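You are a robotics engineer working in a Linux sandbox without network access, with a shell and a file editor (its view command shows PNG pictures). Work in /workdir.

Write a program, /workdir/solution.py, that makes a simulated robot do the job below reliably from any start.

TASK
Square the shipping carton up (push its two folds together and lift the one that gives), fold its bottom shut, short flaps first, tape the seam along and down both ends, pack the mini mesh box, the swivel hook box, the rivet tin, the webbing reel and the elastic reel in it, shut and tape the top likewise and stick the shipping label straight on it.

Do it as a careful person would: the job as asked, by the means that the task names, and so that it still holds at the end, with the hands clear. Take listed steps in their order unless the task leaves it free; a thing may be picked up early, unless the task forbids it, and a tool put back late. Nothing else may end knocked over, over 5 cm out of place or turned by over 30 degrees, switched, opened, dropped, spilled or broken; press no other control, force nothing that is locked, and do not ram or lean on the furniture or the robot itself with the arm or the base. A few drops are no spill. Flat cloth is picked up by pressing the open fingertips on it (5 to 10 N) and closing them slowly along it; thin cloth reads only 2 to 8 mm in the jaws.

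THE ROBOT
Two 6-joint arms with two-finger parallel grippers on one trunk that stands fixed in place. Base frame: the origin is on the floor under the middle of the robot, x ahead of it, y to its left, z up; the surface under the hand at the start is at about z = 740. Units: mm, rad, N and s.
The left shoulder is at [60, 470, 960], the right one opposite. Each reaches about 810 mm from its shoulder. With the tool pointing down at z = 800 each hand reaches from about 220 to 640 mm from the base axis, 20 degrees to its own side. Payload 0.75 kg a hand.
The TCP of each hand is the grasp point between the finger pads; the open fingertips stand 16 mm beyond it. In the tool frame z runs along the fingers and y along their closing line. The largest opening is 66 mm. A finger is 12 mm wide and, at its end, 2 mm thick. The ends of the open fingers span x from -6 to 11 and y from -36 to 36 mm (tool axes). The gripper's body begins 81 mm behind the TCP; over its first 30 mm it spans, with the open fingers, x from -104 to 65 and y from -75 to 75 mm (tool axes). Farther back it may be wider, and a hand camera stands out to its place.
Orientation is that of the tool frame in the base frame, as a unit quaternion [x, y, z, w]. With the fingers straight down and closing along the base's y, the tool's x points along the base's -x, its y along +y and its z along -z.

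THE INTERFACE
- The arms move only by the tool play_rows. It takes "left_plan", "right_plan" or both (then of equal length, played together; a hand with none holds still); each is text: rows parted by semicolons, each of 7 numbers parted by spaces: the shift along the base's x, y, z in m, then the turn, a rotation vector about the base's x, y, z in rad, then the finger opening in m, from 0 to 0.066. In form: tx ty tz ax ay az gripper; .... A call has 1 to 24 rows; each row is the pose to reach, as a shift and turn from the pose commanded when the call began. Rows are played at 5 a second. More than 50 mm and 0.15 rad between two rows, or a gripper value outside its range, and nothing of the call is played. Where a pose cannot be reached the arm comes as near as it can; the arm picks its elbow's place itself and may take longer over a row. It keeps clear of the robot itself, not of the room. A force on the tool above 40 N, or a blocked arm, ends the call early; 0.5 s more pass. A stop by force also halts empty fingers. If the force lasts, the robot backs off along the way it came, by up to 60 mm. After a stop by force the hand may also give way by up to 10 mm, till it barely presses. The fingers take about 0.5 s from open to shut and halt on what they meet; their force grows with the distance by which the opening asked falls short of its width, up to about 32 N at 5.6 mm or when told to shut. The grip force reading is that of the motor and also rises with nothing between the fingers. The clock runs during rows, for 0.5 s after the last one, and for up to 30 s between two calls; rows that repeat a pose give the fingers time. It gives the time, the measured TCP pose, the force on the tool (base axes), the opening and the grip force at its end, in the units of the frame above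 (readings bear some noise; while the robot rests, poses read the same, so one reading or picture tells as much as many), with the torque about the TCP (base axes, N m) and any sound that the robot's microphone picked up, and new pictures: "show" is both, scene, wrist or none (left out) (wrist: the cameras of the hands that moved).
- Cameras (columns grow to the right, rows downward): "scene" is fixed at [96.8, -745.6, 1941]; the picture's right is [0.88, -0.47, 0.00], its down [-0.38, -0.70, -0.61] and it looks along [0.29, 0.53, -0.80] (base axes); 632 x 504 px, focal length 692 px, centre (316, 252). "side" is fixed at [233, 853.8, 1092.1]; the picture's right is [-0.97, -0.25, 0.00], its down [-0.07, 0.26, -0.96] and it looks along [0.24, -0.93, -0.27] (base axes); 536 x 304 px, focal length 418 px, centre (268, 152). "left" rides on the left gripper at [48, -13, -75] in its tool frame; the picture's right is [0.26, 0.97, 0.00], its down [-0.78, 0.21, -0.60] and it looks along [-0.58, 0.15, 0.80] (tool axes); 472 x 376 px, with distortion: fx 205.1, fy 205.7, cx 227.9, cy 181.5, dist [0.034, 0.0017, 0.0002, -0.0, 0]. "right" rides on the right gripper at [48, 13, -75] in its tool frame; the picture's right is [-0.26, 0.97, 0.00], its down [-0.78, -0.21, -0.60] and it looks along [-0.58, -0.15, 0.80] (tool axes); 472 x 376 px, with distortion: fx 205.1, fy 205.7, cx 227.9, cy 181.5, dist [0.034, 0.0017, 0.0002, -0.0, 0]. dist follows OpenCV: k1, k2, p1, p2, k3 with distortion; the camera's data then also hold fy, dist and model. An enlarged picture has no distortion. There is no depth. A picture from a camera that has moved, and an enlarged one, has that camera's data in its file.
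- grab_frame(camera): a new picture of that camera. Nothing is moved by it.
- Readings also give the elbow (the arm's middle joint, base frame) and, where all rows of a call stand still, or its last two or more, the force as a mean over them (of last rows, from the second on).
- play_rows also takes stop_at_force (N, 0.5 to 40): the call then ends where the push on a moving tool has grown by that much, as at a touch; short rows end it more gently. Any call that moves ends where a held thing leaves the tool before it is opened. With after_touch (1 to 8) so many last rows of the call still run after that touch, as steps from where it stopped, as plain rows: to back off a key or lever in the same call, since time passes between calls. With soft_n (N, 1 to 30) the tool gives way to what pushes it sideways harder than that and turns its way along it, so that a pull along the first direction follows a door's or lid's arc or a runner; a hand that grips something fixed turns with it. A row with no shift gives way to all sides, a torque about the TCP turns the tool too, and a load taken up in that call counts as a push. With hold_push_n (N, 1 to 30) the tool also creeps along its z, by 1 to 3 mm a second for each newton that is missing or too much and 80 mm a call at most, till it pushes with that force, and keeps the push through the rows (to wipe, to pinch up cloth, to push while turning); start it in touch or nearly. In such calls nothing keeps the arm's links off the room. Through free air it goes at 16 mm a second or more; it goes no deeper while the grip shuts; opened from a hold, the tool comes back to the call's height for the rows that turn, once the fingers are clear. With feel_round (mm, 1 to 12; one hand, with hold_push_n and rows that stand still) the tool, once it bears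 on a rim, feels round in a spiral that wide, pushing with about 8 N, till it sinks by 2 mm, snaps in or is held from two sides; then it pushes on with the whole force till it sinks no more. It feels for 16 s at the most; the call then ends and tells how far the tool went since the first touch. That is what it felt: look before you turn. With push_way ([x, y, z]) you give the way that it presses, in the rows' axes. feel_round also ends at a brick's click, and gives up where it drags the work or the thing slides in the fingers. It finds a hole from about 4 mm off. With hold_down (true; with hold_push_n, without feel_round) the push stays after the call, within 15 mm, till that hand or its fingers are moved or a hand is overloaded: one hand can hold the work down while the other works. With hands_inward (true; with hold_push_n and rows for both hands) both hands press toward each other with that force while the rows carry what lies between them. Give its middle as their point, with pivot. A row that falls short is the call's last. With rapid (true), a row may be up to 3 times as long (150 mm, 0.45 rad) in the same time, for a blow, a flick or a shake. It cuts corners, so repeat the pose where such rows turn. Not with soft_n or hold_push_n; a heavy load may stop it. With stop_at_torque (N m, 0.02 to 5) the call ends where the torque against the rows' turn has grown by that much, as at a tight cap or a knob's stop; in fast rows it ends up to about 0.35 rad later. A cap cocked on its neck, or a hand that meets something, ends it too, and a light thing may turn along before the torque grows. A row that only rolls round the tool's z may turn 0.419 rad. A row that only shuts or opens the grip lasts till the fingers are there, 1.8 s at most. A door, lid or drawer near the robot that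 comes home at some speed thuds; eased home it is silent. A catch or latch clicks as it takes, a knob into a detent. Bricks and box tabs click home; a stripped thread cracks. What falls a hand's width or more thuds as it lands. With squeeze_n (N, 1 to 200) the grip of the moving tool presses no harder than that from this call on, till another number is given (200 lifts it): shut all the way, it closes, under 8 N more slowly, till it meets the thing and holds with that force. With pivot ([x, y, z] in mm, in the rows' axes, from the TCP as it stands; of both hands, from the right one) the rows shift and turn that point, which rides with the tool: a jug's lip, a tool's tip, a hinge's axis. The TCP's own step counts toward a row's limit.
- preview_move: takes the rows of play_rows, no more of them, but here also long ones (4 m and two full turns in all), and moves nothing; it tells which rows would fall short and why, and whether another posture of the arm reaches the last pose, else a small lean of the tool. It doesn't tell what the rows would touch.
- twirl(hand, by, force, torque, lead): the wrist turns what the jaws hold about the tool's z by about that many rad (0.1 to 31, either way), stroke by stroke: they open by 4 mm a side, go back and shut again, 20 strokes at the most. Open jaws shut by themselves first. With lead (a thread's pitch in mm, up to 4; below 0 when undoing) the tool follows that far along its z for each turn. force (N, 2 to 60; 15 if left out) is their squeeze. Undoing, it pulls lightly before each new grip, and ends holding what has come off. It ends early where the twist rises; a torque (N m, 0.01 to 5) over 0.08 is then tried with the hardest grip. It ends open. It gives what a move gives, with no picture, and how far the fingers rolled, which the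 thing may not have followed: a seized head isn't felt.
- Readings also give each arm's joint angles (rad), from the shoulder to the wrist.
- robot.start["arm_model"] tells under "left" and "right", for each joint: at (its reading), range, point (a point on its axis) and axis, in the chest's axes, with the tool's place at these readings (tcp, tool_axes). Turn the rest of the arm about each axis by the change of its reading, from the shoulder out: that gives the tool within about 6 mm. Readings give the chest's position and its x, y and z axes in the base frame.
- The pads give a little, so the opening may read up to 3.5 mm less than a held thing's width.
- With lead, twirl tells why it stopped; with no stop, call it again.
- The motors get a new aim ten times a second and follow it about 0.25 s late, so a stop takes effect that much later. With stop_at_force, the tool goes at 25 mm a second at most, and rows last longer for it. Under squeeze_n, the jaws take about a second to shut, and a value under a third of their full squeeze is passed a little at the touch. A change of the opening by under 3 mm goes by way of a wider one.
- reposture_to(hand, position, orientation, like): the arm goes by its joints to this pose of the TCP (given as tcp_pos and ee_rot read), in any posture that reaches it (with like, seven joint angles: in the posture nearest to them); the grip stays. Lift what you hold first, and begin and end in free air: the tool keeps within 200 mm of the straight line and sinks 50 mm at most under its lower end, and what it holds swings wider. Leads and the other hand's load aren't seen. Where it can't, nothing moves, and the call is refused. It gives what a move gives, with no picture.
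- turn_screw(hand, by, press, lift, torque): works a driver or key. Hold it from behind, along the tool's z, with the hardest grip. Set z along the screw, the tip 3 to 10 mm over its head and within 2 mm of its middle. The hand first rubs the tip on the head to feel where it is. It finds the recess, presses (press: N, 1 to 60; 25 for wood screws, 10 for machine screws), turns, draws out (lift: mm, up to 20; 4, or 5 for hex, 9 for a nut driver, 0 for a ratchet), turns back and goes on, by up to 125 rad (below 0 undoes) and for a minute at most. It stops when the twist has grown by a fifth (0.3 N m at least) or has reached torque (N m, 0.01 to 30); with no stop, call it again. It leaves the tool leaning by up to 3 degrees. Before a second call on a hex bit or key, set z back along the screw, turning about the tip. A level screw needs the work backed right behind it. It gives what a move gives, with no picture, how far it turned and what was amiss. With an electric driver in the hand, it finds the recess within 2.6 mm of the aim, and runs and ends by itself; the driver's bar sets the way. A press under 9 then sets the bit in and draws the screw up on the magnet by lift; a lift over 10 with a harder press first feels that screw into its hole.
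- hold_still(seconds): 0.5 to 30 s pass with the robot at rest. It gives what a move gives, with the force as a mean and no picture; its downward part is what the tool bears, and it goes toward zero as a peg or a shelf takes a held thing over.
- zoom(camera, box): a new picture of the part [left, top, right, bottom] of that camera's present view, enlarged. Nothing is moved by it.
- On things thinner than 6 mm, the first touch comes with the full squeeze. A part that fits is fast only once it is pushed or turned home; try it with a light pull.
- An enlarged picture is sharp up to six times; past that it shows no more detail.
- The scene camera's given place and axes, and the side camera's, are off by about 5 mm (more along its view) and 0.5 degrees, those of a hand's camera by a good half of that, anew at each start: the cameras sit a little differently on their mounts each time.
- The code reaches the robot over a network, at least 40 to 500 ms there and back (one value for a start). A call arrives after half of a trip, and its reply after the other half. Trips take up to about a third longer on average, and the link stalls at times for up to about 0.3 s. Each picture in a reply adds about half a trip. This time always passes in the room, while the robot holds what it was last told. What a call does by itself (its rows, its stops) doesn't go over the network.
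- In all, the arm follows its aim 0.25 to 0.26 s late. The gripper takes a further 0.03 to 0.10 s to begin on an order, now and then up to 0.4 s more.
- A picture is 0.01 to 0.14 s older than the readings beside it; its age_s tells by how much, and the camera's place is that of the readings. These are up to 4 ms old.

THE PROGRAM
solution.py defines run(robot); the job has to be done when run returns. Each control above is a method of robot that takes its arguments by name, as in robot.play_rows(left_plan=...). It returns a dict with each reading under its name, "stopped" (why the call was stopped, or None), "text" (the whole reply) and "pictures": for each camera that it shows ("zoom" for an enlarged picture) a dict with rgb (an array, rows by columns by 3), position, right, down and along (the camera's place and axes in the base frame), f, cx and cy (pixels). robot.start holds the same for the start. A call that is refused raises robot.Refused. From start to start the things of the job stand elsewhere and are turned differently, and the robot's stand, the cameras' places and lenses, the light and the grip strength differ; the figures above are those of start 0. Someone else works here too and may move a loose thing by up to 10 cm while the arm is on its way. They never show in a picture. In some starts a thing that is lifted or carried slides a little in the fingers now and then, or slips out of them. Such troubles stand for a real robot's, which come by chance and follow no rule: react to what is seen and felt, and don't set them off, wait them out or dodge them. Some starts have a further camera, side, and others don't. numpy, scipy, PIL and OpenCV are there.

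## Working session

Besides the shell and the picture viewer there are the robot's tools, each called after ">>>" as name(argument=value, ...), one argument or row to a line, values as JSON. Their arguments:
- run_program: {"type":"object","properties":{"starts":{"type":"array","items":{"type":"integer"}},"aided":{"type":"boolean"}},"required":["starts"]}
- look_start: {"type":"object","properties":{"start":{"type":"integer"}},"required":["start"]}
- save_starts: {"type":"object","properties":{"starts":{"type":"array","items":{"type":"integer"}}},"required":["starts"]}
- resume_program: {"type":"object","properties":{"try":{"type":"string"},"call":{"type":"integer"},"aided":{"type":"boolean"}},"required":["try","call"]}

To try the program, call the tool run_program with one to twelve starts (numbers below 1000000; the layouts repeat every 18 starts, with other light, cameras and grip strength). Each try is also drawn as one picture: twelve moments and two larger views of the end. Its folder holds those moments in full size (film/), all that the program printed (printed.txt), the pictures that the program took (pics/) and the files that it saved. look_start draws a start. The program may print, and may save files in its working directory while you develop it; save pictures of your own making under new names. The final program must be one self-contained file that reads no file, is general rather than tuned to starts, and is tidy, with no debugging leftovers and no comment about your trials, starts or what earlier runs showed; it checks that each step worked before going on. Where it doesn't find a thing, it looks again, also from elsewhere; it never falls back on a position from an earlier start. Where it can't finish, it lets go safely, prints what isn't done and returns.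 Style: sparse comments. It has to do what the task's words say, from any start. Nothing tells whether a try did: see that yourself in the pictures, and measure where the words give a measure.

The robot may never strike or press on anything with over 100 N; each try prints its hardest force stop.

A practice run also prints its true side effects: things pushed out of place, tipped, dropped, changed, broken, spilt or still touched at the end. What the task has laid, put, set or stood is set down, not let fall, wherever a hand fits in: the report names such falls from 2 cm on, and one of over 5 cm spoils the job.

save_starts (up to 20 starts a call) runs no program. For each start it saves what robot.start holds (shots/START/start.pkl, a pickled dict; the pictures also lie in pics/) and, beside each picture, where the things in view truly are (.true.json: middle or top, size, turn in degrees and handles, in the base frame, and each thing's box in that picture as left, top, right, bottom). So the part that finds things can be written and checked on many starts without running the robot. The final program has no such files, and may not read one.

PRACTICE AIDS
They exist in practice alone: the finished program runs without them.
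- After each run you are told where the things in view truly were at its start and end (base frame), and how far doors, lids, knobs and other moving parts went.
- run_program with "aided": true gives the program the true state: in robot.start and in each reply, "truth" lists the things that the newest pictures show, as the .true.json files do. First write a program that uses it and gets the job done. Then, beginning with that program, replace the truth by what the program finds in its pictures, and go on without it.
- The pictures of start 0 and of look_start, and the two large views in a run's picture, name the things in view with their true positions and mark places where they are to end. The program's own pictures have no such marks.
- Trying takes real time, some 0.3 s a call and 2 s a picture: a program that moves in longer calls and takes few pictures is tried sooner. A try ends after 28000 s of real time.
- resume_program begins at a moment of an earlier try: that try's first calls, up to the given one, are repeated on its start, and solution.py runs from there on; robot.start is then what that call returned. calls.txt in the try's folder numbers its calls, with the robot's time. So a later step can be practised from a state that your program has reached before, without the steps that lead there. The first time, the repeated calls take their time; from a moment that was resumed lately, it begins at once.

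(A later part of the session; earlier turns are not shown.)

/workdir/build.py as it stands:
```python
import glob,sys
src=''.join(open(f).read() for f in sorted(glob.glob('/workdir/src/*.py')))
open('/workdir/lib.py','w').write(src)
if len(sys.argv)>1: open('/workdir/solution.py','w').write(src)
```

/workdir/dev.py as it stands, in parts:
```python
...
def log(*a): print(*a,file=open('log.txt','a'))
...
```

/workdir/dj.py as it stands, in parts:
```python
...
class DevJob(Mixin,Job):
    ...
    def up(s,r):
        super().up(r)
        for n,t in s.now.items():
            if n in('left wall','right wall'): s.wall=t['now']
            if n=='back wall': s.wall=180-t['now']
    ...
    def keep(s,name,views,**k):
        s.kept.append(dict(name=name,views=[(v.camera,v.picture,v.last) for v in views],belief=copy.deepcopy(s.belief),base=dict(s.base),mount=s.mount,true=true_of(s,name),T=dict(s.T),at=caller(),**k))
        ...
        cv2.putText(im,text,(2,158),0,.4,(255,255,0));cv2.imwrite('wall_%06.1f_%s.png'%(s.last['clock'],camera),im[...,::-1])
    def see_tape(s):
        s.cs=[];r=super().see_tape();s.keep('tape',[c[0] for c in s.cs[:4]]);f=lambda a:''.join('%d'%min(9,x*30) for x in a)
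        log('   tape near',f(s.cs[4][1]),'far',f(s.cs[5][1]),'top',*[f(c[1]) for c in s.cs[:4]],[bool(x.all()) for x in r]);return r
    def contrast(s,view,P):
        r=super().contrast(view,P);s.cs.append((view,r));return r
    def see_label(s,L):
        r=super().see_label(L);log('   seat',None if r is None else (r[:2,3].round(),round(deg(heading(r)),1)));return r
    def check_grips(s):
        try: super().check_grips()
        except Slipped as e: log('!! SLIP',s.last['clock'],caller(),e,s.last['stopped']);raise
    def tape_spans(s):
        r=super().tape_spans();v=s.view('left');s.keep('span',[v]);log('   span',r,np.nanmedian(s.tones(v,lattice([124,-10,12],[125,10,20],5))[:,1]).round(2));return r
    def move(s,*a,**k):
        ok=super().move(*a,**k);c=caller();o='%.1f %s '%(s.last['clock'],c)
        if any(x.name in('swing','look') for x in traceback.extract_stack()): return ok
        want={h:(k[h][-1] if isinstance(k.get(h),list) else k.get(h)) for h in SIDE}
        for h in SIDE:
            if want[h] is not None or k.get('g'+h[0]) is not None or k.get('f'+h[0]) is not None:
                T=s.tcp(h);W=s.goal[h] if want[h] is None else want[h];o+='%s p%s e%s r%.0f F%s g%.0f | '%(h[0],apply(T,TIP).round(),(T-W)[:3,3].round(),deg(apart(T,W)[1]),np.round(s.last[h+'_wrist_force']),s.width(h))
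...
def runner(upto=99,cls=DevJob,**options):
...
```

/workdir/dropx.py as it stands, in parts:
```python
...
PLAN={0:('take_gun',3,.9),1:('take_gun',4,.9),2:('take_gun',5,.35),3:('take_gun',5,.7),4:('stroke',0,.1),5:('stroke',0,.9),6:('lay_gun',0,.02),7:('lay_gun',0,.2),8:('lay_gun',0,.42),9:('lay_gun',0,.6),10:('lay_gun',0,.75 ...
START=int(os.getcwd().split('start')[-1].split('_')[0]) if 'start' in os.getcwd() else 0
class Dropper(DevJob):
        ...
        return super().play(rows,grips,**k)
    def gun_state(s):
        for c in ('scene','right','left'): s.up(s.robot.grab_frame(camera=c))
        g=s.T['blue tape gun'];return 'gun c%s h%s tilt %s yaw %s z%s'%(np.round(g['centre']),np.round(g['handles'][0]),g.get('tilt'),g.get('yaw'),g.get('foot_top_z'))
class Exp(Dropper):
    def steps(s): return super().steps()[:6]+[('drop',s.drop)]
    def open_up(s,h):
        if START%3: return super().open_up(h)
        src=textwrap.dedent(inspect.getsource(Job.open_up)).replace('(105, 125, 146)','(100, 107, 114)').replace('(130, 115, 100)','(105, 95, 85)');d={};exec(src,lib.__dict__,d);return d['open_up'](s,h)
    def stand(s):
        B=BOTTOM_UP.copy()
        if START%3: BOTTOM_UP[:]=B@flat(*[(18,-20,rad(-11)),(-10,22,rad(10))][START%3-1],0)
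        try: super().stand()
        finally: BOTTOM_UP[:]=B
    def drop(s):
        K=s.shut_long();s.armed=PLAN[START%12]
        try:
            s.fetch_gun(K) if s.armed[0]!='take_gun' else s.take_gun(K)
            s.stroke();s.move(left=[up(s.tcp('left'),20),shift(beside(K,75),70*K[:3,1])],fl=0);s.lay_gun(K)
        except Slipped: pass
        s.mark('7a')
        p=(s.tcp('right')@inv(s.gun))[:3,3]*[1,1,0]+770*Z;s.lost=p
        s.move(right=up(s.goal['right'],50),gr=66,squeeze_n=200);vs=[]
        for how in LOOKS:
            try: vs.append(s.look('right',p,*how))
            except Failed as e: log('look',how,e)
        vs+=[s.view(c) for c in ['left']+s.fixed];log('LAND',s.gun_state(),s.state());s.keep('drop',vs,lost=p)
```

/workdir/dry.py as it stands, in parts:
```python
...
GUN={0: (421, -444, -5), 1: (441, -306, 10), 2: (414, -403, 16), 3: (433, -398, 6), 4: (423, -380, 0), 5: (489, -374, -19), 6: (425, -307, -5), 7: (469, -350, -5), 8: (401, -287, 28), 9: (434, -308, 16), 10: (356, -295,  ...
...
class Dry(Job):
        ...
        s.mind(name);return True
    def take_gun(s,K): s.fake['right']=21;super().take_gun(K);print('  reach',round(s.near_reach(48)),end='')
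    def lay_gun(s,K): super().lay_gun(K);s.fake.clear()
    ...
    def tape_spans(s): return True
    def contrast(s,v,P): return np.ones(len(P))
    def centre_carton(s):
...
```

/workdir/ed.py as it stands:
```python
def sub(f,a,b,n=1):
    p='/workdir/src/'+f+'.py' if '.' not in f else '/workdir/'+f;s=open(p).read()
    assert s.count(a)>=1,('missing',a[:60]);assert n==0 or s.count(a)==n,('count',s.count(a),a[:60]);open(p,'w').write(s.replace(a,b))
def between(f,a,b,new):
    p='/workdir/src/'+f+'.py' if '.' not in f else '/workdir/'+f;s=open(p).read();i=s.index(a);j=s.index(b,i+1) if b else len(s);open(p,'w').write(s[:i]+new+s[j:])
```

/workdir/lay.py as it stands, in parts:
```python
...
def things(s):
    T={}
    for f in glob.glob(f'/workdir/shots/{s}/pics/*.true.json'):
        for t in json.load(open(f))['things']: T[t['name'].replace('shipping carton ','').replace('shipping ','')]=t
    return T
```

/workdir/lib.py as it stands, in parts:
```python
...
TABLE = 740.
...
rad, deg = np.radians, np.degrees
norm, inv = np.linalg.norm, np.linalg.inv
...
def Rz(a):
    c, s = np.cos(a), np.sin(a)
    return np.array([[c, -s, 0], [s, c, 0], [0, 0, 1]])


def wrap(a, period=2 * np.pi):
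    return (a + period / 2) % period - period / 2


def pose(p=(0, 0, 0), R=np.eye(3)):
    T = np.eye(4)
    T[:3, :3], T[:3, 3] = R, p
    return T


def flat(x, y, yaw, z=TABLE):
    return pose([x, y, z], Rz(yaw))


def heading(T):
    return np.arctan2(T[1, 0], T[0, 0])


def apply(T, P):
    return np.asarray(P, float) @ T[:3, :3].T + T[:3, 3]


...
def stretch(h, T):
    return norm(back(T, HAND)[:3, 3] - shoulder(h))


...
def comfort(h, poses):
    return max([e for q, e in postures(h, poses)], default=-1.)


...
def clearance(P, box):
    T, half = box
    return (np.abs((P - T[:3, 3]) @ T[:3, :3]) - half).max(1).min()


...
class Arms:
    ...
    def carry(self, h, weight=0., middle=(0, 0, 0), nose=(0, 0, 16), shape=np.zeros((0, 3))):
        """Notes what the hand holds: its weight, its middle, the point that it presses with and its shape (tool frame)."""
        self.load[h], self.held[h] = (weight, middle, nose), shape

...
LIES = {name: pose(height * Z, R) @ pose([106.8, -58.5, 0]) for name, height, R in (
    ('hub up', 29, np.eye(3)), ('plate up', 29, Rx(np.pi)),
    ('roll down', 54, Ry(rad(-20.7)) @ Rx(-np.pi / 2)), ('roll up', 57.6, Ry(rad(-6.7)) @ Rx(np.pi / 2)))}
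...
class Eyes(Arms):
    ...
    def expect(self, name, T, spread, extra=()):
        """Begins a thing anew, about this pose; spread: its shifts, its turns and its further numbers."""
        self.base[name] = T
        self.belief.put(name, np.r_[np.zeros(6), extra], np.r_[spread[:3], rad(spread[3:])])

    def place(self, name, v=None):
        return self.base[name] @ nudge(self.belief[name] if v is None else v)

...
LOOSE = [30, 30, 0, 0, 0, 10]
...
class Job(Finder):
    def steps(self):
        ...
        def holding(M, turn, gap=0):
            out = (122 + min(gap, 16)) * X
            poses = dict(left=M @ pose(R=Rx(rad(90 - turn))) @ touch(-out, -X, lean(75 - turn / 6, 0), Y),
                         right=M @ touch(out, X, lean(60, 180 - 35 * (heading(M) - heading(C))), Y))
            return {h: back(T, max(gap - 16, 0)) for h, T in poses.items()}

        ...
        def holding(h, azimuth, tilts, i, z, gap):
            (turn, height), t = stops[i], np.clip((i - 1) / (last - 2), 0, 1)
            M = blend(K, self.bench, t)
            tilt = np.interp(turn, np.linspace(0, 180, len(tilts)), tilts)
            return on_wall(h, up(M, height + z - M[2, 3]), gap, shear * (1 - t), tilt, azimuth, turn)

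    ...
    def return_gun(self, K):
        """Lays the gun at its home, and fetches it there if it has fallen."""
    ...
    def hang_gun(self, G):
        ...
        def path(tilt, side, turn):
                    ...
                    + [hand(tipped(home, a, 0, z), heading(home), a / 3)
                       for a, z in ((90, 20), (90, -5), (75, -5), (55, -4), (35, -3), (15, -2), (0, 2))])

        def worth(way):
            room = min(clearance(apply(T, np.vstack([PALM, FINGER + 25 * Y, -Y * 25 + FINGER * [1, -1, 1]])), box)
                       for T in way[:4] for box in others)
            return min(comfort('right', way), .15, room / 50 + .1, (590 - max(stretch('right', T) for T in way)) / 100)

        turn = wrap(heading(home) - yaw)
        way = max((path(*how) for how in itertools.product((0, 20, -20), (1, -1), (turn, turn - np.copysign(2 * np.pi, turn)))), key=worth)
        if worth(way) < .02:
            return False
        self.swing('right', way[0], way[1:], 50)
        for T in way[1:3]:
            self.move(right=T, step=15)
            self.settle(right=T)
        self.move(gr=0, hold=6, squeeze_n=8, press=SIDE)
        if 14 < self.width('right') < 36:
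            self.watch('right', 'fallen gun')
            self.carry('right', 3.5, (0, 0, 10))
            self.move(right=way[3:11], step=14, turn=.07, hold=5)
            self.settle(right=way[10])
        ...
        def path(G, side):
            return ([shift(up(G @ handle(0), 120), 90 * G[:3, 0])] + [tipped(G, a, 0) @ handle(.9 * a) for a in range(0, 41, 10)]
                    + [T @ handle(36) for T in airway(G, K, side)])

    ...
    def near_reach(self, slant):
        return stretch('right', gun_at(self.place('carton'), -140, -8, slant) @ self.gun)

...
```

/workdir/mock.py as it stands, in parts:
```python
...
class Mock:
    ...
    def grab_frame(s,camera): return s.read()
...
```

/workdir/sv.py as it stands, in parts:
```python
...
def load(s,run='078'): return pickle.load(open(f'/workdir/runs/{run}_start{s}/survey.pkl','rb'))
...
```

```bash
cd /workdir; cat dev.py | head -60; cat ed.py; cat lg.sh; cat rs.sh; cat rv.py; cat mock.py | head -80
```

```text
import os,pickle,traceback
os.system('python3 /workdir/build.py') if not os.environ.get('NOBUILD') and os.getcwd()=='/workdir' else None
from lib import *
import lib
np.set_printoptions(precision=1,suppress=True,linewidth=200)
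def log(*a): print(*a,file=open('log.txt','a'))
def cframe(c): return flat(*c['centre'][:2],rad(c['yaw']))
MOCK=[]
class Mixin:
    def devinit(s):
        s.watched=['carton'];s.T={};s.S={};s.up(s.robot.start)
        if s.robot.start['clock']>1:
            d=pickle.load(open('/workdir/resume.pkl','rb'));T=s.T;s.__dict__.update(d);s.T={**s.T,**T};log('resumed')
    def up(s,r):
        s.now={t['name'].replace('shipping carton ','').replace('shipping ',''):t for t in r.get('truth') or []};s.T.update(s.now)
    def snap(s,tag='',cams=('scene',)):
        seen={}
        for c in cams: s.up(s.robot.grab_frame(camera=c));seen.update(s.now)
        s.now=seen;o=f'[{tag}] t={s.last["clock"]} '
        for n,t in sorted(seen.items()):
            if 'now' in t:
                if 'flap' not in n or abs(t['now'])>1.5: o+=''.join(w[0] for w in n.split()).upper()+f'={t["now"]:.0f} '
            elif n in s.watched: o+=f'{n}{np.array(t.get("centre",t.get("top"))).astype(int)}y{t.get("yaw")}t{t.get("tilt")} '
        log(o)
    def st(s,hs=('left','right'),ref=None):
        o=''
        for h in hs:
            T=s.tcp(h);C=(ref or s.goal)[h]
            o+=f'{h[0]} p{T[:3,3].round()} e{T[:3,3]-C[:3,3]} r{deg(apart(T,C)[1]):.1f} F{np.array(s.last[h+"_wrist_force"]).round()} g{s.width(h)} | '
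        log('   ',o)
    def mark(s,tag):
        s.last=s.robot.hold_still(seconds=0.5);s.qq={h:s.q(h) for h in SIDE}
        pickle.dump({k:v for k,v in s.__dict__.items() if k not in('robot','last')},open(f'mark_{tag}.pkl','wb'));log('MARK',tag,'t',s.last['clock'],'call',s.robot._n-1)
    def play(s,*a,**k):
        ok=super().play(*a,**k)
        if not ok: log('STOP',s.last['clock'],str(s.last['stopped'])[:100],*[(s.tcp(h)[:3,3].round(),s.q(h).round(2).tolist()) for h in a[1]])
        elif any(apart(s.tcp(h),s.cmd[h])[1]>.12 for h in a[1]) or 'short' in s.last.get('text','')[:400]: log('OFF',s.last['clock'],[round(deg(apart(s.tcp(h),s.cmd[h])[1])) for h in a[1]],'short' in s.last.get('text','')[:400])
        return ok
    def zoomat(b,h,p,r):
        if h in SIDE or h not in b.S: b.S[h]=b.robot.grab_frame(camera=h)['pictures'][h]
        c=b.S[h];d=np.array(p)-c['position'];z=d@c['along'];u=c['cx']+c['f']*(d@c['right'])/z;v=c['cy']+c['f']*(d@c['down'])/z
        k=c['f']*r/z;H,W=c['rgb'].shape[:2]
        try: r=b.robot.zoom(camera=h,box=[int(x) for x in np.clip([u-k*1.25,v-k,u+k*1.25,v+k],0,[W,H,W,H])]);b.up(r);return r['pictures']['zoom']
        except b.robot.Refused as e: log('zoom refused',e)
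class Dev(Mixin,Arms):
    def __init__(s,robot): super().__init__(robot);s.devinit()
def guard(f):
    def run(robot):
        try: f(robot)
        except Exception: log(traceback.format_exc()[-900:])
    return run
def gun_truth(g,R0):
    d=unit(np.array(g['centre'])-g['handles'][0]);e=unit([93,17,0])
    f=lambda r:np.r_[(rot(r)@R0)@e-d,np.arccos((rot(r)@R0)[2,2])-np.radians(g['tilt']),0.05*r]
    R=rot(least_squares(f,np.zeros(3)).x)@R0
    return pose(np.array(g['centre'])+R@[141.5,-50.5,0],R)
def sub(f,a,b,n=1):
    p='/workdir/src/'+f+'.py' if '.' not in f else '/workdir/'+f;s=open(p).read()
    assert s.count(a)>=1,('missing',a[:60]);assert n==0 or s.count(a)==n,('count',s.count(a),a[:60]);open(p,'w').write(s.replace(a,b))
def between(f,a,b,new):
    p='/workdir/src/'+f+'.py' if '.' not in f else '/workdir/'+f;s=open(p).read();i=s.index(a);j=s.index(b,i+1) if b else len(s);open(p,'w').write(s[:i]+new+s[j:])
#!/bin/bash
# lg.sh run [grep-pattern] [file]
cd /workdir; for d in runs/$1*; do echo "== $d"; grep -E "${2:-.}" $d/${3:-log}.txt | sed -E 's/\. / /g; s/\.\]/]/g; s/\[ +/[/g; s/ +/ /g' | cut -c1-${W:-400} | tail -${N:-80}; done
#!/bin/bash
# rs.sh rundir tag : copies the mark and prints the call number
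cd /workdir; d=runs/$1; cp $d/mark_$2.pkl resume.pkl; t=$(grep "MARK $2 " $d/log.txt | awk '{print $4}'); grep " $t s hold_still" $d/calls.txt
"""replay of saved finds: ks=kept('084_start13','x'); b,views=again(ks[i])"""
from vt import *
import copy
def kept(run,*tags): return [k for t in tags or [f.split('views_')[1][:-4] for f in sorted(glob.glob(f'/workdir/runs/{run}/views_*.pkl'),key=os.path.getmtime)] for k in pickle.load(open(f'/workdir/runs/{run}/views_{t}.pkl','rb'))]
def again(k,cls=None):
    b=object.__new__(cls or Job);b.belief=copy.deepcopy(k['belief']);b.base=dict(k['base']);b.mount=k['mount'];b.obstacles={};vs=[]
    for c,p,l in k['views']: b.last=l;vs.append(b.view(c,p))
    return b,vs
def at_truth(b,k):
    T,e=k['true'];b.expect(k['name'],T,[0]*(6+len(e)),np.nan_to_num(e))
"""python3 mock.py [script] : dry run with an ideal robot; truth comes from script's fake(b,tag) if any"""
import sys,os,pickle,importlib.util,itertools
os.chdir('/workdir');sys.path.insert(0,'/workdir')
import dev
from lib import *
from scipy.spatial import cKDTree
import hand
HP={h:hand.rest(h,14) for h in SIDE}
def body(h,q,g):
    e,w,T=links(h,q)
    return apply(T,HP[h]),apply(T,np.vstack([hand.finger(s,g)[::5] for s in(1,-1)])),np.linspace(e,w,12)
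class Mock:
    class Refused(Exception): pass
    def __init__(s,start):
        s.start=s.r=dict(start);s._n=0;s.q={h:np.delete(start[h+'_joint angles'],2) for h in SIDE};s.g={h:66 for h in SIDE};s.T={h:fk(h,s.q[h]) for h in SIDE};s.cmd=dict(s.T);s.t=start['clock'];s.start=s.read()
    def read(s):
        r=dict(s.r,clock=round(s.t,1),stopped=None,truth=TRUTH);s._n+=1
        for h in SIDE:
            T=fk(h,s.q[h]);r.update({h+'_tcp_pos':T[:3,3],h+'_ee_rot':Rotation.from_matrix(T[:3,:3]).as_quat(),h+'_joint angles':np.insert(s.q[h],2,0),h+'_grip_width':s.g[h]})
        return r
    def check(s,w):
        B={h:body(h,s.q[h],s.g[h]) for h in SIDE}
        d=min(cKDTree(np.vstack(B['left'][:2])).query(np.vstack(B['right'][:2]))[0].min(),cKDTree(B['left'][2]).query(np.vstack(B['right']))[0].min()-30,cKDTree(B['right'][2]).query(np.vstack(B['left']))[0].min()-30)
        w['hands']=min(w.get('hands',999),d)
        for h in SIDE:
            w[h[0]+'st']=max(w.get(h[0]+'st',0),stretch(h,fk(h,s.q[h])));P=B[h][0];w[h[0]+'plat']=min(w.get(h[0]+'plat',999),np.maximum(P[:,0]-170,P[:,2]-833).min())
            w[h[0]+'low']=min(w.get(h[0]+'low',999),P[:,2].min()-786);w[h[0]+'ease']=min(w.get(h[0]+'ease',999),ease(h,s.q[h])*200)
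    def warn(s,w):
        w={k:round(v) for k,v in w.items() if v<22}
        if w:
            import traceback;f=[x for x in traceback.extract_stack() if not x.filename.endswith(('lib.py','mock.py','dev.py'))][-1]
            print('  !',os.path.basename(f.filename),f.lineno,w)
    def play_rows(s,left_plan=None,right_plan=None,**k):
        P={h:np.array([[float(x) for x in r.split()] for r in p.split(';')]) for h,p in (('left',left_plan),('right',right_plan)) if p};w={};c=dict(s.cmd)
        for i in range(len(list(P.values())[0])):
            for h,p in P.items():
                T=pose(c[h][:3,3]+p[i,:3]*1000,rot(p[i,3:6])@c[h][:3,:3]);q=ik(h,T,s.q[h]);s.cmd[h]=T;s.g[h]=p[i,6]*1000
                if q is None: print('  ! unreachable',h);continue
                f=friction(h,q);s.q[h]=np.clip(s.q[h],q-f,q+f)
            s.check(w);s.t+=.2
        s.t+=.8;s.warn(w);return s.read()
    def reposture_to(s,hand,position,orientation,like):
        T=pose(position,Rotation.from_quat(orientation).as_matrix());q=ik(hand,T,np.delete(like,2));q0=s.q[hand];w={}
        for t in np.linspace(0,1,15): s.q[hand]=q0+t*(q-q0);s.check(w)
        s.cmd[hand]=T;s.t+=2;w.pop(hand[0]+'ease');s.warn(w);return s.read()
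    def hold_still(s,seconds): s.t+=seconds;return s.read()
    def grab_frame(s,camera): return s.read()
    def zoom(s,camera,box): return dict(s.read(),pictures={'zoom':None})
if __name__=='__main__':
    sp=importlib.util.spec_from_file_location('sol',sys.argv[1] if len(sys.argv)>1 else '/workdir/solution.py')
    dev.log=lambda *a: print(*a) if 'Traceback' in str(a[0]) or 'File' in str(a[0]) or os.environ.get('V') else None
    dev.MOCK.append(1)
    m=importlib.util.module_from_spec(sp);sp.loader.exec_module(m)
    S=os.environ.get('S','13');import lay;TRUTH=list(lay.things(S).values()) if os.environ.get('FRESH') else [];st=pickle.load(open(f'shots/{S}/start.pkl','rb'));os.chdir('/tmp')
    if not os.environ.get('FRESH'):
        d=pickle.load(open('/workdir/resume.pkl','rb'));st['clock']=50
        for h in SIDE: st[h+'_joint angles']=np.insert(d['qq'][h] if 'qq' in d else ik(h,d['goal'][h]),2,0)
    r=Mock(st);m.run(r);print('t',round(r.t),'calls',r._n)
```

```bash
cd /workdir; python3 - <<'E'
from ed import *
sub('dry.py',"def take_gun(s,K): s.fake['right']=21;super().take_gun(K);print('  reach',round(s.near_reach(48)),end='')",
"""def take_gun(s,K): s.fake['right']=21;r=super().take_gun(K);print('  reach',round(s.near_reach(48)),end='');return r
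    def likeliest(s,names,views,p,span):
        lie,x,y,a=s.lands.pop(0) if s.lands else ('hub up',*(s.home['gun']@inv(LIES['hub up']))[:2,3],deg(heading(s.home['gun'])))
        s.expect(lie,flat(x,y,rad(a)),LOOSE);return lie,1
    lands=eval(os.environ.get('LANDS','[]'))
    def hang_gun(s,G): s.fake['right']=21;r=super().hang_gun(G);s.fake.clear();print('  hang',G[:2,3].round(),round(deg(heading(G))),r);return r
    def drag_gun(s,G): print('  drag',G[:2,3].round());super().drag_gun(G)""")
between('dj.py','    def see_tape(s):','    def contrast',"""    def see_tape(s):
        s.cs=[];r=super().see_tape();f=lambda a:''.join('%d'%min(9,x*30) for x in a)
        if s.cs: s.keep('tape',[c[0] for c in s.cs[:4]]);log('   tape near',f(s.cs[4][1]),'far',f(s.cs[5][1]),'top',*[f(c[1]) for c in s.cs[:4]],np.round(r,2).tolist())
        else: log('   tape: flaps open')
        return r
    def gun_state(s):
        for c in ('scene','right','left'): s.up(s.robot.grab_frame(camera=c))
        g=s.T['blue tape gun'];return 'gun c%s h%s tilt %s yaw %s z%s'%(np.round(g['centre']),np.round(g['handles'][0]),g.get('tilt'),g.get('yaw'),g.get('foot_top_z'))
    def likeliest(s,names,views,p,span):
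        s.keep('lie',views,p=p,span=span);r=super().likeliest(names,views,p,span);log('   likeliest',r[0],'%.2f'%r[1],s.place(r[0])[:2,3].round(),round(deg(heading(s.place(r[0])))));return r
    def seek_gun(s):
        try: return super().seek_gun()
        finally: log('   GUN',s.last['clock'],s.gun_state())
    def hang_gun(s,G):
        r=super().hang_gun(G);log('   GUN hang',r);return r
    def drag_gun(s,G):
        super().drag_gun(G);log('   GUN drag')
""")
between('dropx.py','    def gun_state(s):',None,"""class Exp(Dropper):
    def crack_long(s):
        super().crack_long();s.armed=PLAN[START%12]
""")
E
grep -n "LAND" runs/098*/log.txt | cut -c1-220; time python3 dry.py 3 2>&1 | tail -20
```

```text
runs/098_start1/log.txt:41:LAND gun c[ 573. -317.  893.] h[ 524. -337.  973.] tilt 66 yaw 4.0 z[732.0, 1055.0] C[320 -81 876] y-30 t90 W=88 
runs/098_start10/log.txt:48:LAND gun c[ 405. -254.  789.] h[ 386. -163.  772.] tilt 90 yaw -78.0 z[676.0, 903.0] C[328 -59 876] y-25 t90 W=88 
runs/098_start11/log.txt:46:LAND gun c[ 467.  -81. 1084.] h[ 449.  -70. 1176.] tilt 90 yaw -24.0 z[928.0, 1239.0] C[331 -89 876] y-31 t90 W=89 
runs/098_start2/log.txt:43:LAND gun c[ 426. -375.  940.] h[ 408. -387. 1033.] tilt 81 yaw 16.0 z[772.0, 1109.0] C[ 311 -101  876] y-30 t90 W=88 FTF=3 
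runs/098_start4/log.txt:44:LAND gun c[ 592. -147. 1102.] h[ 577. -139. 1195.] tilt 91 yaw 53.0 z[948.0, 1256.0] C[320 -85 876] y-31 t90 W=88 
runs/098_start5/log.txt:54:LAND gun c[ 589. -149. 1095.] h[ 570. -152. 1188.] tilt 98 yaw 75.0 z[937.0, 1253.0] C[315 -93 876] y-30 t90 W=89 
runs/098_start7/log.txt:49:LAND gun c[285.  73. 978.] h[376.  43. 974.] tilt 89 yaw 162.0 z[882.0, 1074.0] C[288 -80 882] y-34 t88 W=88 LBF=91 RBF=91 
runs/098_start8/log.txt:51:LAND gun c[ 538. -250.  767.] h[ 528. -345.  761.] tilt 176 yaw 94.0 z[727.0, 808.0] C[318 -92 876] y-31 t90 W=88 
  ! make_room:1201 drag_carton:1249 {'lease': 5} [0.74, 0.51, 2.05, 1.05, 0.17, -1.78]
  reach 535  reach 548  ! bear:1839 rub:1833 {'rplat': 12}
  ! stroke:1884 rub:1833 {'rplat': -18}
  ! stroke:1885 rub:1833 {'rplat': -14}
  stretch {('r', 'crack_short', 1418): 574, ('r', 'crack_short', 1423): 578, ('r', 'swing', 469): 574, ('r', 'fold_short', 1398): 573, ('r', 'fold_short', 1401): 576, ('r', 'look', 983): 576}
3 t 1201 calls 524 tray [0. 0.]
real	0m16.285s
user	0m16.310s
sys	0m0.086s
```

```bash
cd /workdir; cat > dg.py <<'E'
"""dry test of the gun recovery on many landings"""
from dry import *
import copy
S=int(sys.argv[1]);T=lay.things(S);st=pickle.load(open(f'/workdir/shots/{S}/start.pkl','rb'));r=mock.Mock(st);b=Dry(r);F=lambda t,z=TABLE:flat(*t['centre'][:2],rad(t['yaw']),z)
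g=GUN[S]
b.first={'kit':F(T['mini mesh box'])@pose([0,-90,0]),'flat carton':F(T['carton']),'label':F(T['label'],815)@pose(R=Rz(np.pi/2)),'gun':flat(*g[:2],rad(g[2]),769)@pose([141.5,-50.5,0])}
for what,step in b.steps()[:7]: step()
print('home',b.home['gun'][:2,3].round(),'label',b.place('label')[:2,3].round())
K=b.place('carton')
for L in eval(sys.argv[2]):
    print(L);b.lands=[L]
    try: b.return_gun(K)
    except Failed as e: print('FAILED',e,[x.lineno for x in traceback.extract_tb(e.__traceback__)]);b.holding.clear();b.carry('right')
E
time python3 dg.py 4 "[('hub up',480,-330,40),('plate up',646,-266,177),('plate up',710,-286,177),('plate up',545,-215,94),('roll down',405,-285,-78),('roll up',450,-300,20),('plate up',450,-350,0),('hub up',420,-300,-100),('hub up',420,-300,150),('plate up',560,-300,177),('plate up',500,-300,177)]" 2>&1 | tail -40
```

```text
  reach 535home [ 564. -430.] label [ 657. -380.]
('hub up', 480, -330, 40)
  hang [ 599. -306.] 40 True
('plate up', 646, -266, 177)
  hang [ 536. -319.] 177 False
  drag [ 536. -319.]
('plate up', 710, -286, 177)
  hang [ 600. -339.] 177 False
  drag [ 600. -339.]
('plate up', 545, -215, 94)
  hang [ 479. -113.] 94 True
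('roll down', 405, -285, -78)
  drag [ 421. -362.]
('roll up', 450, -300, 20)
  drag [ 556. -261.]
('plate up', 450, -350, 0)
  hang [ 557. -292.] 0 True
('hub up', 420, -300, -100)
  hang [ 344. -395.] -100 False
  drag [ 344. -395.]
('hub up', 420, -300, 150)
  hang [ 357. -196.] 150 True
('plate up', 560, -300, 177)
  hang [ 450. -353.] 177 False
  drag [ 450. -353.]
('plate up', 500, -300, 177)
  hang [ 390. -353.] 177 False
  drag [ 390. -353.]
real	0m12.145s
user	0m12.237s
sys	0m0.058s
```

```bash
cd /workdir; cat >> dg.py <<'E'
if len(sys.argv)>3:
    import inspect,textwrap
    src=textwrap.dedent(inspect.getsource(Job.hang_gun));src=src[:src.index('    turn = wrap')]+'''
    turn = wrap(heading(home) - yaw)
    for how in itertools.product((0, 20, -20,-35), (1, -1), (turn, turn - np.copysign(2 * np.pi, turn))):
        way=path(*how);rooms={n:round(min(clearance(apply(T, np.vstack([PALM, FINGER + 25 * Y, -Y * 25 + FINGER * [1, -1, 1]])), box) for T in way[:4])) for n,box in self.obstacles.items() if n not in('gun','table')}
        print(np.round(how,1),round(comfort('right',way),2),round(comfort('right',way[:4]),2),min(rooms.items(),key=lambda x:x[1]),[round(stretch('right',T)) for T in way[:5]],round(max(stretch('right',T) for T in way)))
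'''
    d={};exec(src,lib.__dict__,d)
    for lie,x,y,a in eval(sys.argv[3]): print(lie,x,y,a);d['hang_gun'](b,flat(x,y,rad(a))@LIES[lie])
E
python3 dg.py 4 "[]" "[('plate up',500,-300,177),('plate up',560,-300,177)]"
```

```text
  reach 535home [ 564. -430.] label [ 657. -380.]
plate up 500 -300 177
[0.  1.  0.1] -1.0 -1.0 ('label', -51) [605, 595, 593, 626, 460] 626
[ 0.   1.  -6.2] -1.0 -1.0 ('label', -51) [605, 595, 593, 626, 460] 626
[ 0.  -1.   0.1] -1.0 -1.0 ('label', -51) [605, 595, 593, 626, 460] 626
[ 0.  -1.  -6.2] -1.0 -1.0 ('label', -51) [605, 595, 593, 626, 460] 626
[20.   1.   0.1] 0.33 0.35 ('label', -50) [502, 515, 528, 562, 460] 562
[20.   1.  -6.2] -1.0 0.35 ('label', -50) [502, 515, 528, 562, 460] 562
[20.  -1.   0.1] 0.1 0.24 ('label', -51) [502, 515, 528, 562, 460] 562
[20.  -1.  -6.2] -1.0 0.24 ('label', -51) [502, 515, 528, 562, 460] 562
[-20.    1.    0.1] -1.0 -1.0 ('label', -51) [702, 675, 659, 681, 460] 702
[-20.    1.   -6.2] -1.0 -1.0 ('label', -51) [702, 675, 659, 681, 460] 702
[-20.   -1.    0.1] -1.0 -1.0 ('label', -51) [702, 675, 659, 681, 460] 702
[-20.   -1.   -6.2] -1.0 -1.0 ('label', -51) [702, 675, 659, 681, 460] 702
[-35.    1.    0.1] -1.0 -1.0 ('label', -52) [768, 729, 704, 715, 460] 768
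[-35.    1.   -6.2] -1.0 -1.0 ('label', -52) [768, 729, 704, 715, 460] 768
[-35.   -1.    0.1] -1.0 -1.0 ('label', -53) [768, 729, 704, 715, 460] 768
[-35.   -1.   -6.2] -1.0 -1.0 ('label', -53) [768, 729, 704, 715, 460] 768
plate up 560 -300 177
[0.  1.  0.1] -1.0 -1.0 ('label', -49) [662, 654, 652, 679, 460] 679
[ 0.   1.  -6.2] -1.0 -1.0 ('label', -49) [662, 654, 652, 679, 460] 679
[ 0.  -1.   0.1] -1.0 -1.0 ('label', -50) [662, 654, 652, 679, 460] 679
[ 0.  -1.  -6.2] -1.0 -1.0 ('label', -50) [662, 654, 652, 679, 460] 679
[20.   1.   0.1] -1.0 -1.0 ('label', -49) [559, 572, 586, 614, 460] 614
[20.   1.  -6.2] -1.0 -1.0 ('label', -49) [559, 572, 586, 614, 460] 614
[20.  -1.   0.1] -1.0 -1.0 ('label', -49) [559, 572, 586, 614, 460] 614
[20.  -1.  -6.2] -1.0 -1.0 ('label', -49) [559, 572, 586, 614, 460] 614
[-20.    1.    0.1] -1.0 -1.0 ('label', -50) [761, 734, 718, 736, 460] 761
[-20.    1.   -6.2] -1.0 -1.0 ('label', -50) [761, 734, 718, 736, 460] 761
[-20.   -1.    0.1] -1.0 -1.0 ('label', -49) [761, 734, 718, 736, 460] 761
[-20.   -1.   -6.2] -1.0 -1.0 ('label', -49) [761, 734, 718, 736, 460] 761
[-35.    1.    0.1] -1.0 -1.0 ('label', -49) [827, 788, 763, 771, 460] 827
[-35.    1.   -6.2] -1.0 -1.0 ('label', -49) [827, 788, 763, 771, 460] 827
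[-35.   -1.    0.1] -1.0 -1.0 ('label', -45) [827, 788, 763, 771, 460] 827
[-35.   -1.   -6.2] -1.0 -1.0 ('label', -45) [827, 788, 763, 771, 460] 827
```

```bash
cd /workdir; cat > solution.py <<'E'
import sys;sys.path.insert(0,'/workdir')
from dropx import *
run=runner(7,cls=Exp,CHEAT=(),GUNTRUTH=False,SNAP=('true_up',))
E
python3 build.py; cat dropx.py | tail -8
```

```text
                n=max(1,int(len(rows)*s.armed[2]));s.armed=None;s.count=0;super().play(rows[:n],grips,**k)
                G=s.tcp('right')@inv(s.gun);log('DROP',s.last['clock'],caller(),G[:3,3].round())
                super().play([{'right':rows[n-1]['right']}]*4,{'right':60});super().play([{'right':rows[n-1]['right']}]*3,{'right':0})
                s.holding['right']='tape gun',22;s.check_grips()
        return super().play(rows,grips,**k)
class Exp(Dropper):
    def crack_long(s):
        super().crack_long();s.armed=PLAN[START%12]
```

>>> run_program(
  starts=[0,1,2,3,4,5,6,7,8,9,10,11],
  aided=true,
)

```text
start 0: the program ran to its end; ended at 980 s after 473 calls; force stops 3, the hardest at 40 N; side effects: picking tray was pushed out of place; order carton back bottom is still touched; order carton front bottom is still touched; picture: runs/099_start0/film.png
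truly, at the start (base frame, mm): shipping carton middle [445.0, -60.0, 742.0], turned -84.0 degrees; mini mesh box middle [599.0, 242.0, 762.0], turned -106.0 degrees; shipping carton inside top [400.0, -65.0, 828.0], turned -84.0 degrees; swivel hook box middle [529.0, 308.0, 757.0], turned -106.0 degrees; rivet tin middle [502.0, 210.0, 756.0], turned -106.0 degrees; webbing reel middle [447.0, 337.0, 759.0], turned -106.0 degrees; elastic reel middle [420.0, 240.0, 765.0], turned -106.0 degrees; shipping label middle [636.0, -415.0, 815.0], turned -95.0 degrees; shipping carton left bottom flap middle [351.0, -35.0, 749.0], turned to 0.0 degrees (shut 90.0, open 0.0); shipping carton front bottom flap middle [351.0, -70.0, 742.0], turned to 0.0 degrees (shut 90.0, open 0.0); shipping carton left wall middle [441.0, -25.0, 749.0], turned to 2.0 degrees (shut 90.0, open 0.0); picking tray middle [512.0, 266.0, 746.0], turned -106.0 degrees; shipping carton back bottom flap middle [370.0, -239.0, 752.0], turned to 0.0 degrees (shut 90.0, open 0.0); shipping carton back wall middle [463.0, -229.0, 752.0], turned to 178.0 degrees (shut 90.0, open 0.0); shipping carton left top flap middle [530.0, -15.0, 749.0], turned to 0.0 degrees (shut 90.0, open 0.0); shipping carton right bottom flap middle [378.0, -274.0, 745.0], turned to -0.0 degrees (shut 90.0, open 0.0)
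truly, at the end (base frame, mm): shipping carton middle [307.0, -99.0, 876.0], turned -32.0 degrees; mini mesh box middle [580.0, 358.0, 762.0], turned -106.0 degrees; shipping carton inside top [353.0, -25.0, 921.0], turned -32.0 degrees; swivel hook box middle [511.0, 425.0, 757.0], turned -106.0 degrees; rivet tin middle [482.0, 327.0, 756.0], turned -106.0 degrees; webbing reel middle [429.0, 454.0, 759.0], turned -106.0 degrees; elastic reel middle [401.0, 358.0, 765.0], turned -106.0 degrees; shipping label middle [636.0, -415.0, 815.0], turned -95.0 degrees; shipping carton front bottom flap middle [330.0, -62.0, 927.0], turned to 90.3 degrees (shut 90.0, open 0.0); shipping carton back bottom flap middle [381.0, 9.0, 927.0], turned to 90.1 degrees (shut 90.0, open 0.0); shipping carton left bottom flap middle [288.0, 13.0, 923.0], turned to 90.0 degrees (shut 90.0, open 0.0); shipping carton right bottom flap middle [423.0, -67.0, 923.0], turned to 90.0 degrees (shut 90.0, open 0.0); shipping carton back wall middle [403.0, 45.0, 876.0], turned to 92.2 degrees (shut 90.0, open 0.0); shipping carton left wall middle [252.0, 37.0, 876.0], turned to 87.8 degrees (shut 90.0, open 0.0); shipping carton right wall middle [459.0, -91.0, 876.0], turned to 87.8 degrees (shut 90.0, open 0.0); shipping carton front top flap middle [308.0, -98.0, 783.0], turned to 1.3 degrees (shut 90.0, open 0.0)
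truly, parts that move: shipping carton left bottom flap turns from 90 (shut) to 0 (open) degrees: 0 at the start, 0 to 145.9 on the way, 90 at the end; shipping carton front bottom flap turns from 90 (shut) to 0 (open) degrees: 0 at the start, -1.4 to 90.3 on the way, 90.3 at the end; shipping carton left wall turns from 90 (shut) to 0 (open) degrees: 2 at the start, 2 to 135 on the way, 87.8 at the end; shipping carton back bottom flap turns from 90 (shut) to 0 (open) degrees: 0 at the start, -1.4 to 90.1 on the way, 90.1 at the end; shipping carton back wall turns from 90 (shut) to 0 (open) degrees: 178 at the start, 45 to 178 on the way, 92.2 at the end; shipping carton left top flap turns from 90 (shut) to 0 (open) degrees: 0 at the start, 0 to 0 on the way, 0 at the end; shipping carton right bottom flap turns from 90 (shut) to 0 (open) degrees: -0 at the start, -0 to 143.2 on the way, 90 at the end; shipping carton front top flap turns from 90 (shut) to 0 (open) degrees: 0 at the start, -0.5 to 2.2 on the way, 1.3 at the end
Going on, though the tape gun is not back in its place.

start 1: the program ran to its end; ended at 826 s after 433 calls; force stops 0; side effects: picking tray was pushed out of place; picture: runs/099_start1/film.png
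truly, at the start (base frame, mm): shipping carton middle [426.0, 79.0, 742.0], turned -89.0 degrees; mini mesh box middle [742.0, 366.0, 762.0], turned -78.0 degrees; shipping carton inside top [382.0, 78.0, 828.0], turned -89.0 degrees; swivel hook box middle [650.0, 392.0, 757.0], turned -78.0 degrees; rivet tin middle [671.0, 293.0, 756.0], turned -78.0 degrees; webbing reel middle [564.0, 378.0, 759.0], turned -78.0 degrees; elastic reel middle [585.0, 281.0, 765.0], turned -78.0 degrees; shipping label middle [690.0, -325.0, 815.0], turned -92.0 degrees; shipping carton back bottom flap middle [336.0, -93.0, 752.0], turned to 0.0 degrees (shut 90.0, open 0.0); shipping carton right bottom flap middle [341.0, -128.0, 745.0], turned to -0.0 degrees (shut 90.0, open 0.0); shipping carton front bottom flap middle [333.0, 77.0, 742.0], turned to 0.0 degrees (shut 90.0, open 0.0); shipping carton left bottom flap middle [336.0, 112.0, 749.0], turned to 0.0 degrees (shut 90.0, open 0.0); shipping carton back wall middle [430.0, -91.0, 752.0], turned to 178.0 degrees (shut 90.0, open 0.0); shipping carton left wall middle [426.0, 114.0, 749.0], turned to 2.0 degrees (shut 90.0, open 0.0); picking tray middle [654.0, 347.0, 746.0], turned -78.0 degrees; shipping carton left top flap middle [516.0, 116.0, 749.0], turned to 0.0 degrees (shut 90.0, open 0.0)
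truly, at the end (base frame, mm): shipping carton middle [307.0, -99.0, 876.0], turned -31.0 degrees; mini mesh box middle [576.0, 446.0, 762.0], turned -78.0 degrees; shipping carton inside top [351.0, -25.0, 921.0], turned -31.0 degrees; swivel hook box middle [483.0, 472.0, 757.0], turned -78.0 degrees; rivet tin middle [505.0, 373.0, 756.0], turned -78.0 degrees; webbing reel middle [397.0, 458.0, 759.0], turned -78.0 degrees; elastic reel middle [418.0, 361.0, 765.0], turned -78.0 degrees; shipping label middle [690.0, -325.0, 815.0], turned -92.0 degrees; shipping carton right wall middle [458.0, -89.0, 876.0], turned to 87.8 degrees (shut 90.0, open 0.0); shipping carton right bottom flap middle [422.0, -66.0, 923.0], turned to 90.0 degrees (shut 90.0, open 0.0); shipping carton left bottom flap middle [286.0, 13.0, 923.0], turned to 90.0 degrees (shut 90.0, open 0.0); shipping carton left wall middle [250.0, 37.0, 876.0], turned to 87.8 degrees (shut 90.0, open 0.0); shipping carton front bottom flap middle [329.0, -62.0, 927.0], turned to 90.2 degrees (shut 90.0, open 0.0); shipping carton right top flap middle [458.0, -89.0, 787.0], turned to 0.0 degrees (shut 90.0, open 0.0); blue tape gun middle [439.0, -308.0, 769.0], turned 9.0 degrees; shipping carton back bottom flap middle [379.0, 10.0, 927.0], turned to 90.3 degrees (shut 90.0, open 0.0)
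truly, parts that move: shipping carton back bottom flap turns from 90 (shut) to 0 (open) degrees: 0 at the start, -1.5 to 90.3 on the way, 90.3 at the end; shipping carton right bottom flap turns from 90 (shut) to 0 (open) degrees: -0 at the start, -0 to 139.9 on the way, 90 at the end; shipping carton front bottom flap turns from 90 (shut) to 0 (open) degrees: 0 at the start, -1.4 to 90.3 on the way, 90.2 at the end; shipping carton left bottom flap turns from 90 (shut) to 0 (open) degrees: 0 at the start, 0 to 146.2 on the way, 90 at the end; shipping carton back wall turns from 90 (shut) to 0 (open) degrees: 178 at the start, 45 to 178 on the way, 92.2 at the end; shipping carton left wall turns from 90 (shut) to 0 (open) degrees: 2 at the start, 2 to 135 on the way, 87.8 at the end; shipping carton left top flap turns from 90 (shut) to 0 (open) degrees: 0 at the start, 0 to 0 on the way, -0 at the end; shipping carton front top flap turns from 90 (shut) to 0 (open) degrees: 0 at the start, 0 to 4.5 on the way, 0.8 at the end

start 2: the program ran to its end; ended at 277 s after 157 calls; force stops 0; side effects: picking tray was pushed out of place; picture: runs/099_start2/film.png
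truly, at the start (base frame, mm): shipping carton middle [436.0, 31.0, 742.0], turned -89.0 degrees; mini mesh box middle [652.0, 328.0, 762.0], turned -90.0 degrees; shipping carton inside top [392.0, 30.0, 828.0], turned -89.0 degrees; swivel hook box middle [567.0, 372.0, 757.0], turned -90.0 degrees; rivet tin middle [567.0, 270.0, 756.0], turned -90.0 degrees; webbing reel middle [480.0, 377.0, 759.0], turned -90.0 degrees; elastic reel middle [480.0, 277.0, 765.0], turned -90.0 degrees; shipping label middle [646.0, -401.0, 815.0], turned -83.0 degrees; shipping carton back bottom flap middle [345.0, -141.0, 752.0], turned to 0.0 degrees (shut 90.0, open 0.0); shipping carton right bottom flap middle [350.0, -176.0, 745.0], turned to -0.0 degrees (shut 90.0, open 0.0); shipping carton back wall middle [439.0, -139.0, 752.0], turned to 178.0 degrees (shut 90.0, open 0.0); shipping carton front bottom flap middle [342.0, 29.0, 742.0], turned to 0.0 degrees (shut 90.0, open 0.0); shipping carton right wall middle [440.0, -174.0, 745.0], turned to 2.0 degrees (shut 90.0, open 0.0); shipping carton left bottom flap middle [346.0, 65.0, 749.0], turned to 0.0 degrees (shut 90.0, open 0.0); shipping carton left wall middle [436.0, 66.0, 749.0], turned to 2.0 degrees (shut 90.0, open 0.0); shipping carton back top flap middle [533.0, -137.0, 752.0], turned to 0.0 degrees (shut 90.0, open 0.0)
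truly, at the end (base frame, mm): shipping carton middle [379.0, 107.0, 742.0], turned -89.0 degrees; mini mesh box middle [577.0, 358.0, 762.0], turned -89.0 degrees; shipping carton inside top [334.0, 106.0, 828.0], turned -89.0 degrees; swivel hook box middle [492.0, 401.0, 757.0], turned -89.0 degrees; rivet tin middle [493.0, 300.0, 756.0], turned -89.0 degrees; webbing reel middle [405.0, 405.0, 759.0], turned -89.0 degrees; elastic reel middle [406.0, 306.0, 765.0], turned -89.0 degrees; shipping label middle [646.0, -401.0, 815.0], turned -83.0 degrees; shipping carton left bottom flap middle [288.0, 142.0, 761.0], turned to 0.0 degrees (shut 90.0, open 0.0); shipping carton left wall middle [378.0, 143.0, 761.0], turned to 10.3 degrees (shut 90.0, open 0.0); shipping carton back bottom flap middle [288.0, -62.0, 776.0], turned to 0.1 degrees (shut 90.0, open 0.0); shipping carton front bottom flap middle [285.0, 105.0, 742.0], turned to 0.0 degrees (shut 90.0, open 0.0); shipping carton back wall middle [382.0, -61.0, 776.0], turned to 169.7 degrees (shut 90.0, open 0.0); shipping carton left top flap middle [468.0, 145.0, 761.0], turned to 0.0 degrees (shut 90.0, open 0.0); shipping carton right bottom flap middle [292.0, -99.0, 757.0], turned to -0.1 degrees (shut 90.0, open 0.0); shipping carton back top flap middle [475.0, -59.0, 776.0], turned to 0.1 degrees (shut 90.0, open 0.0)
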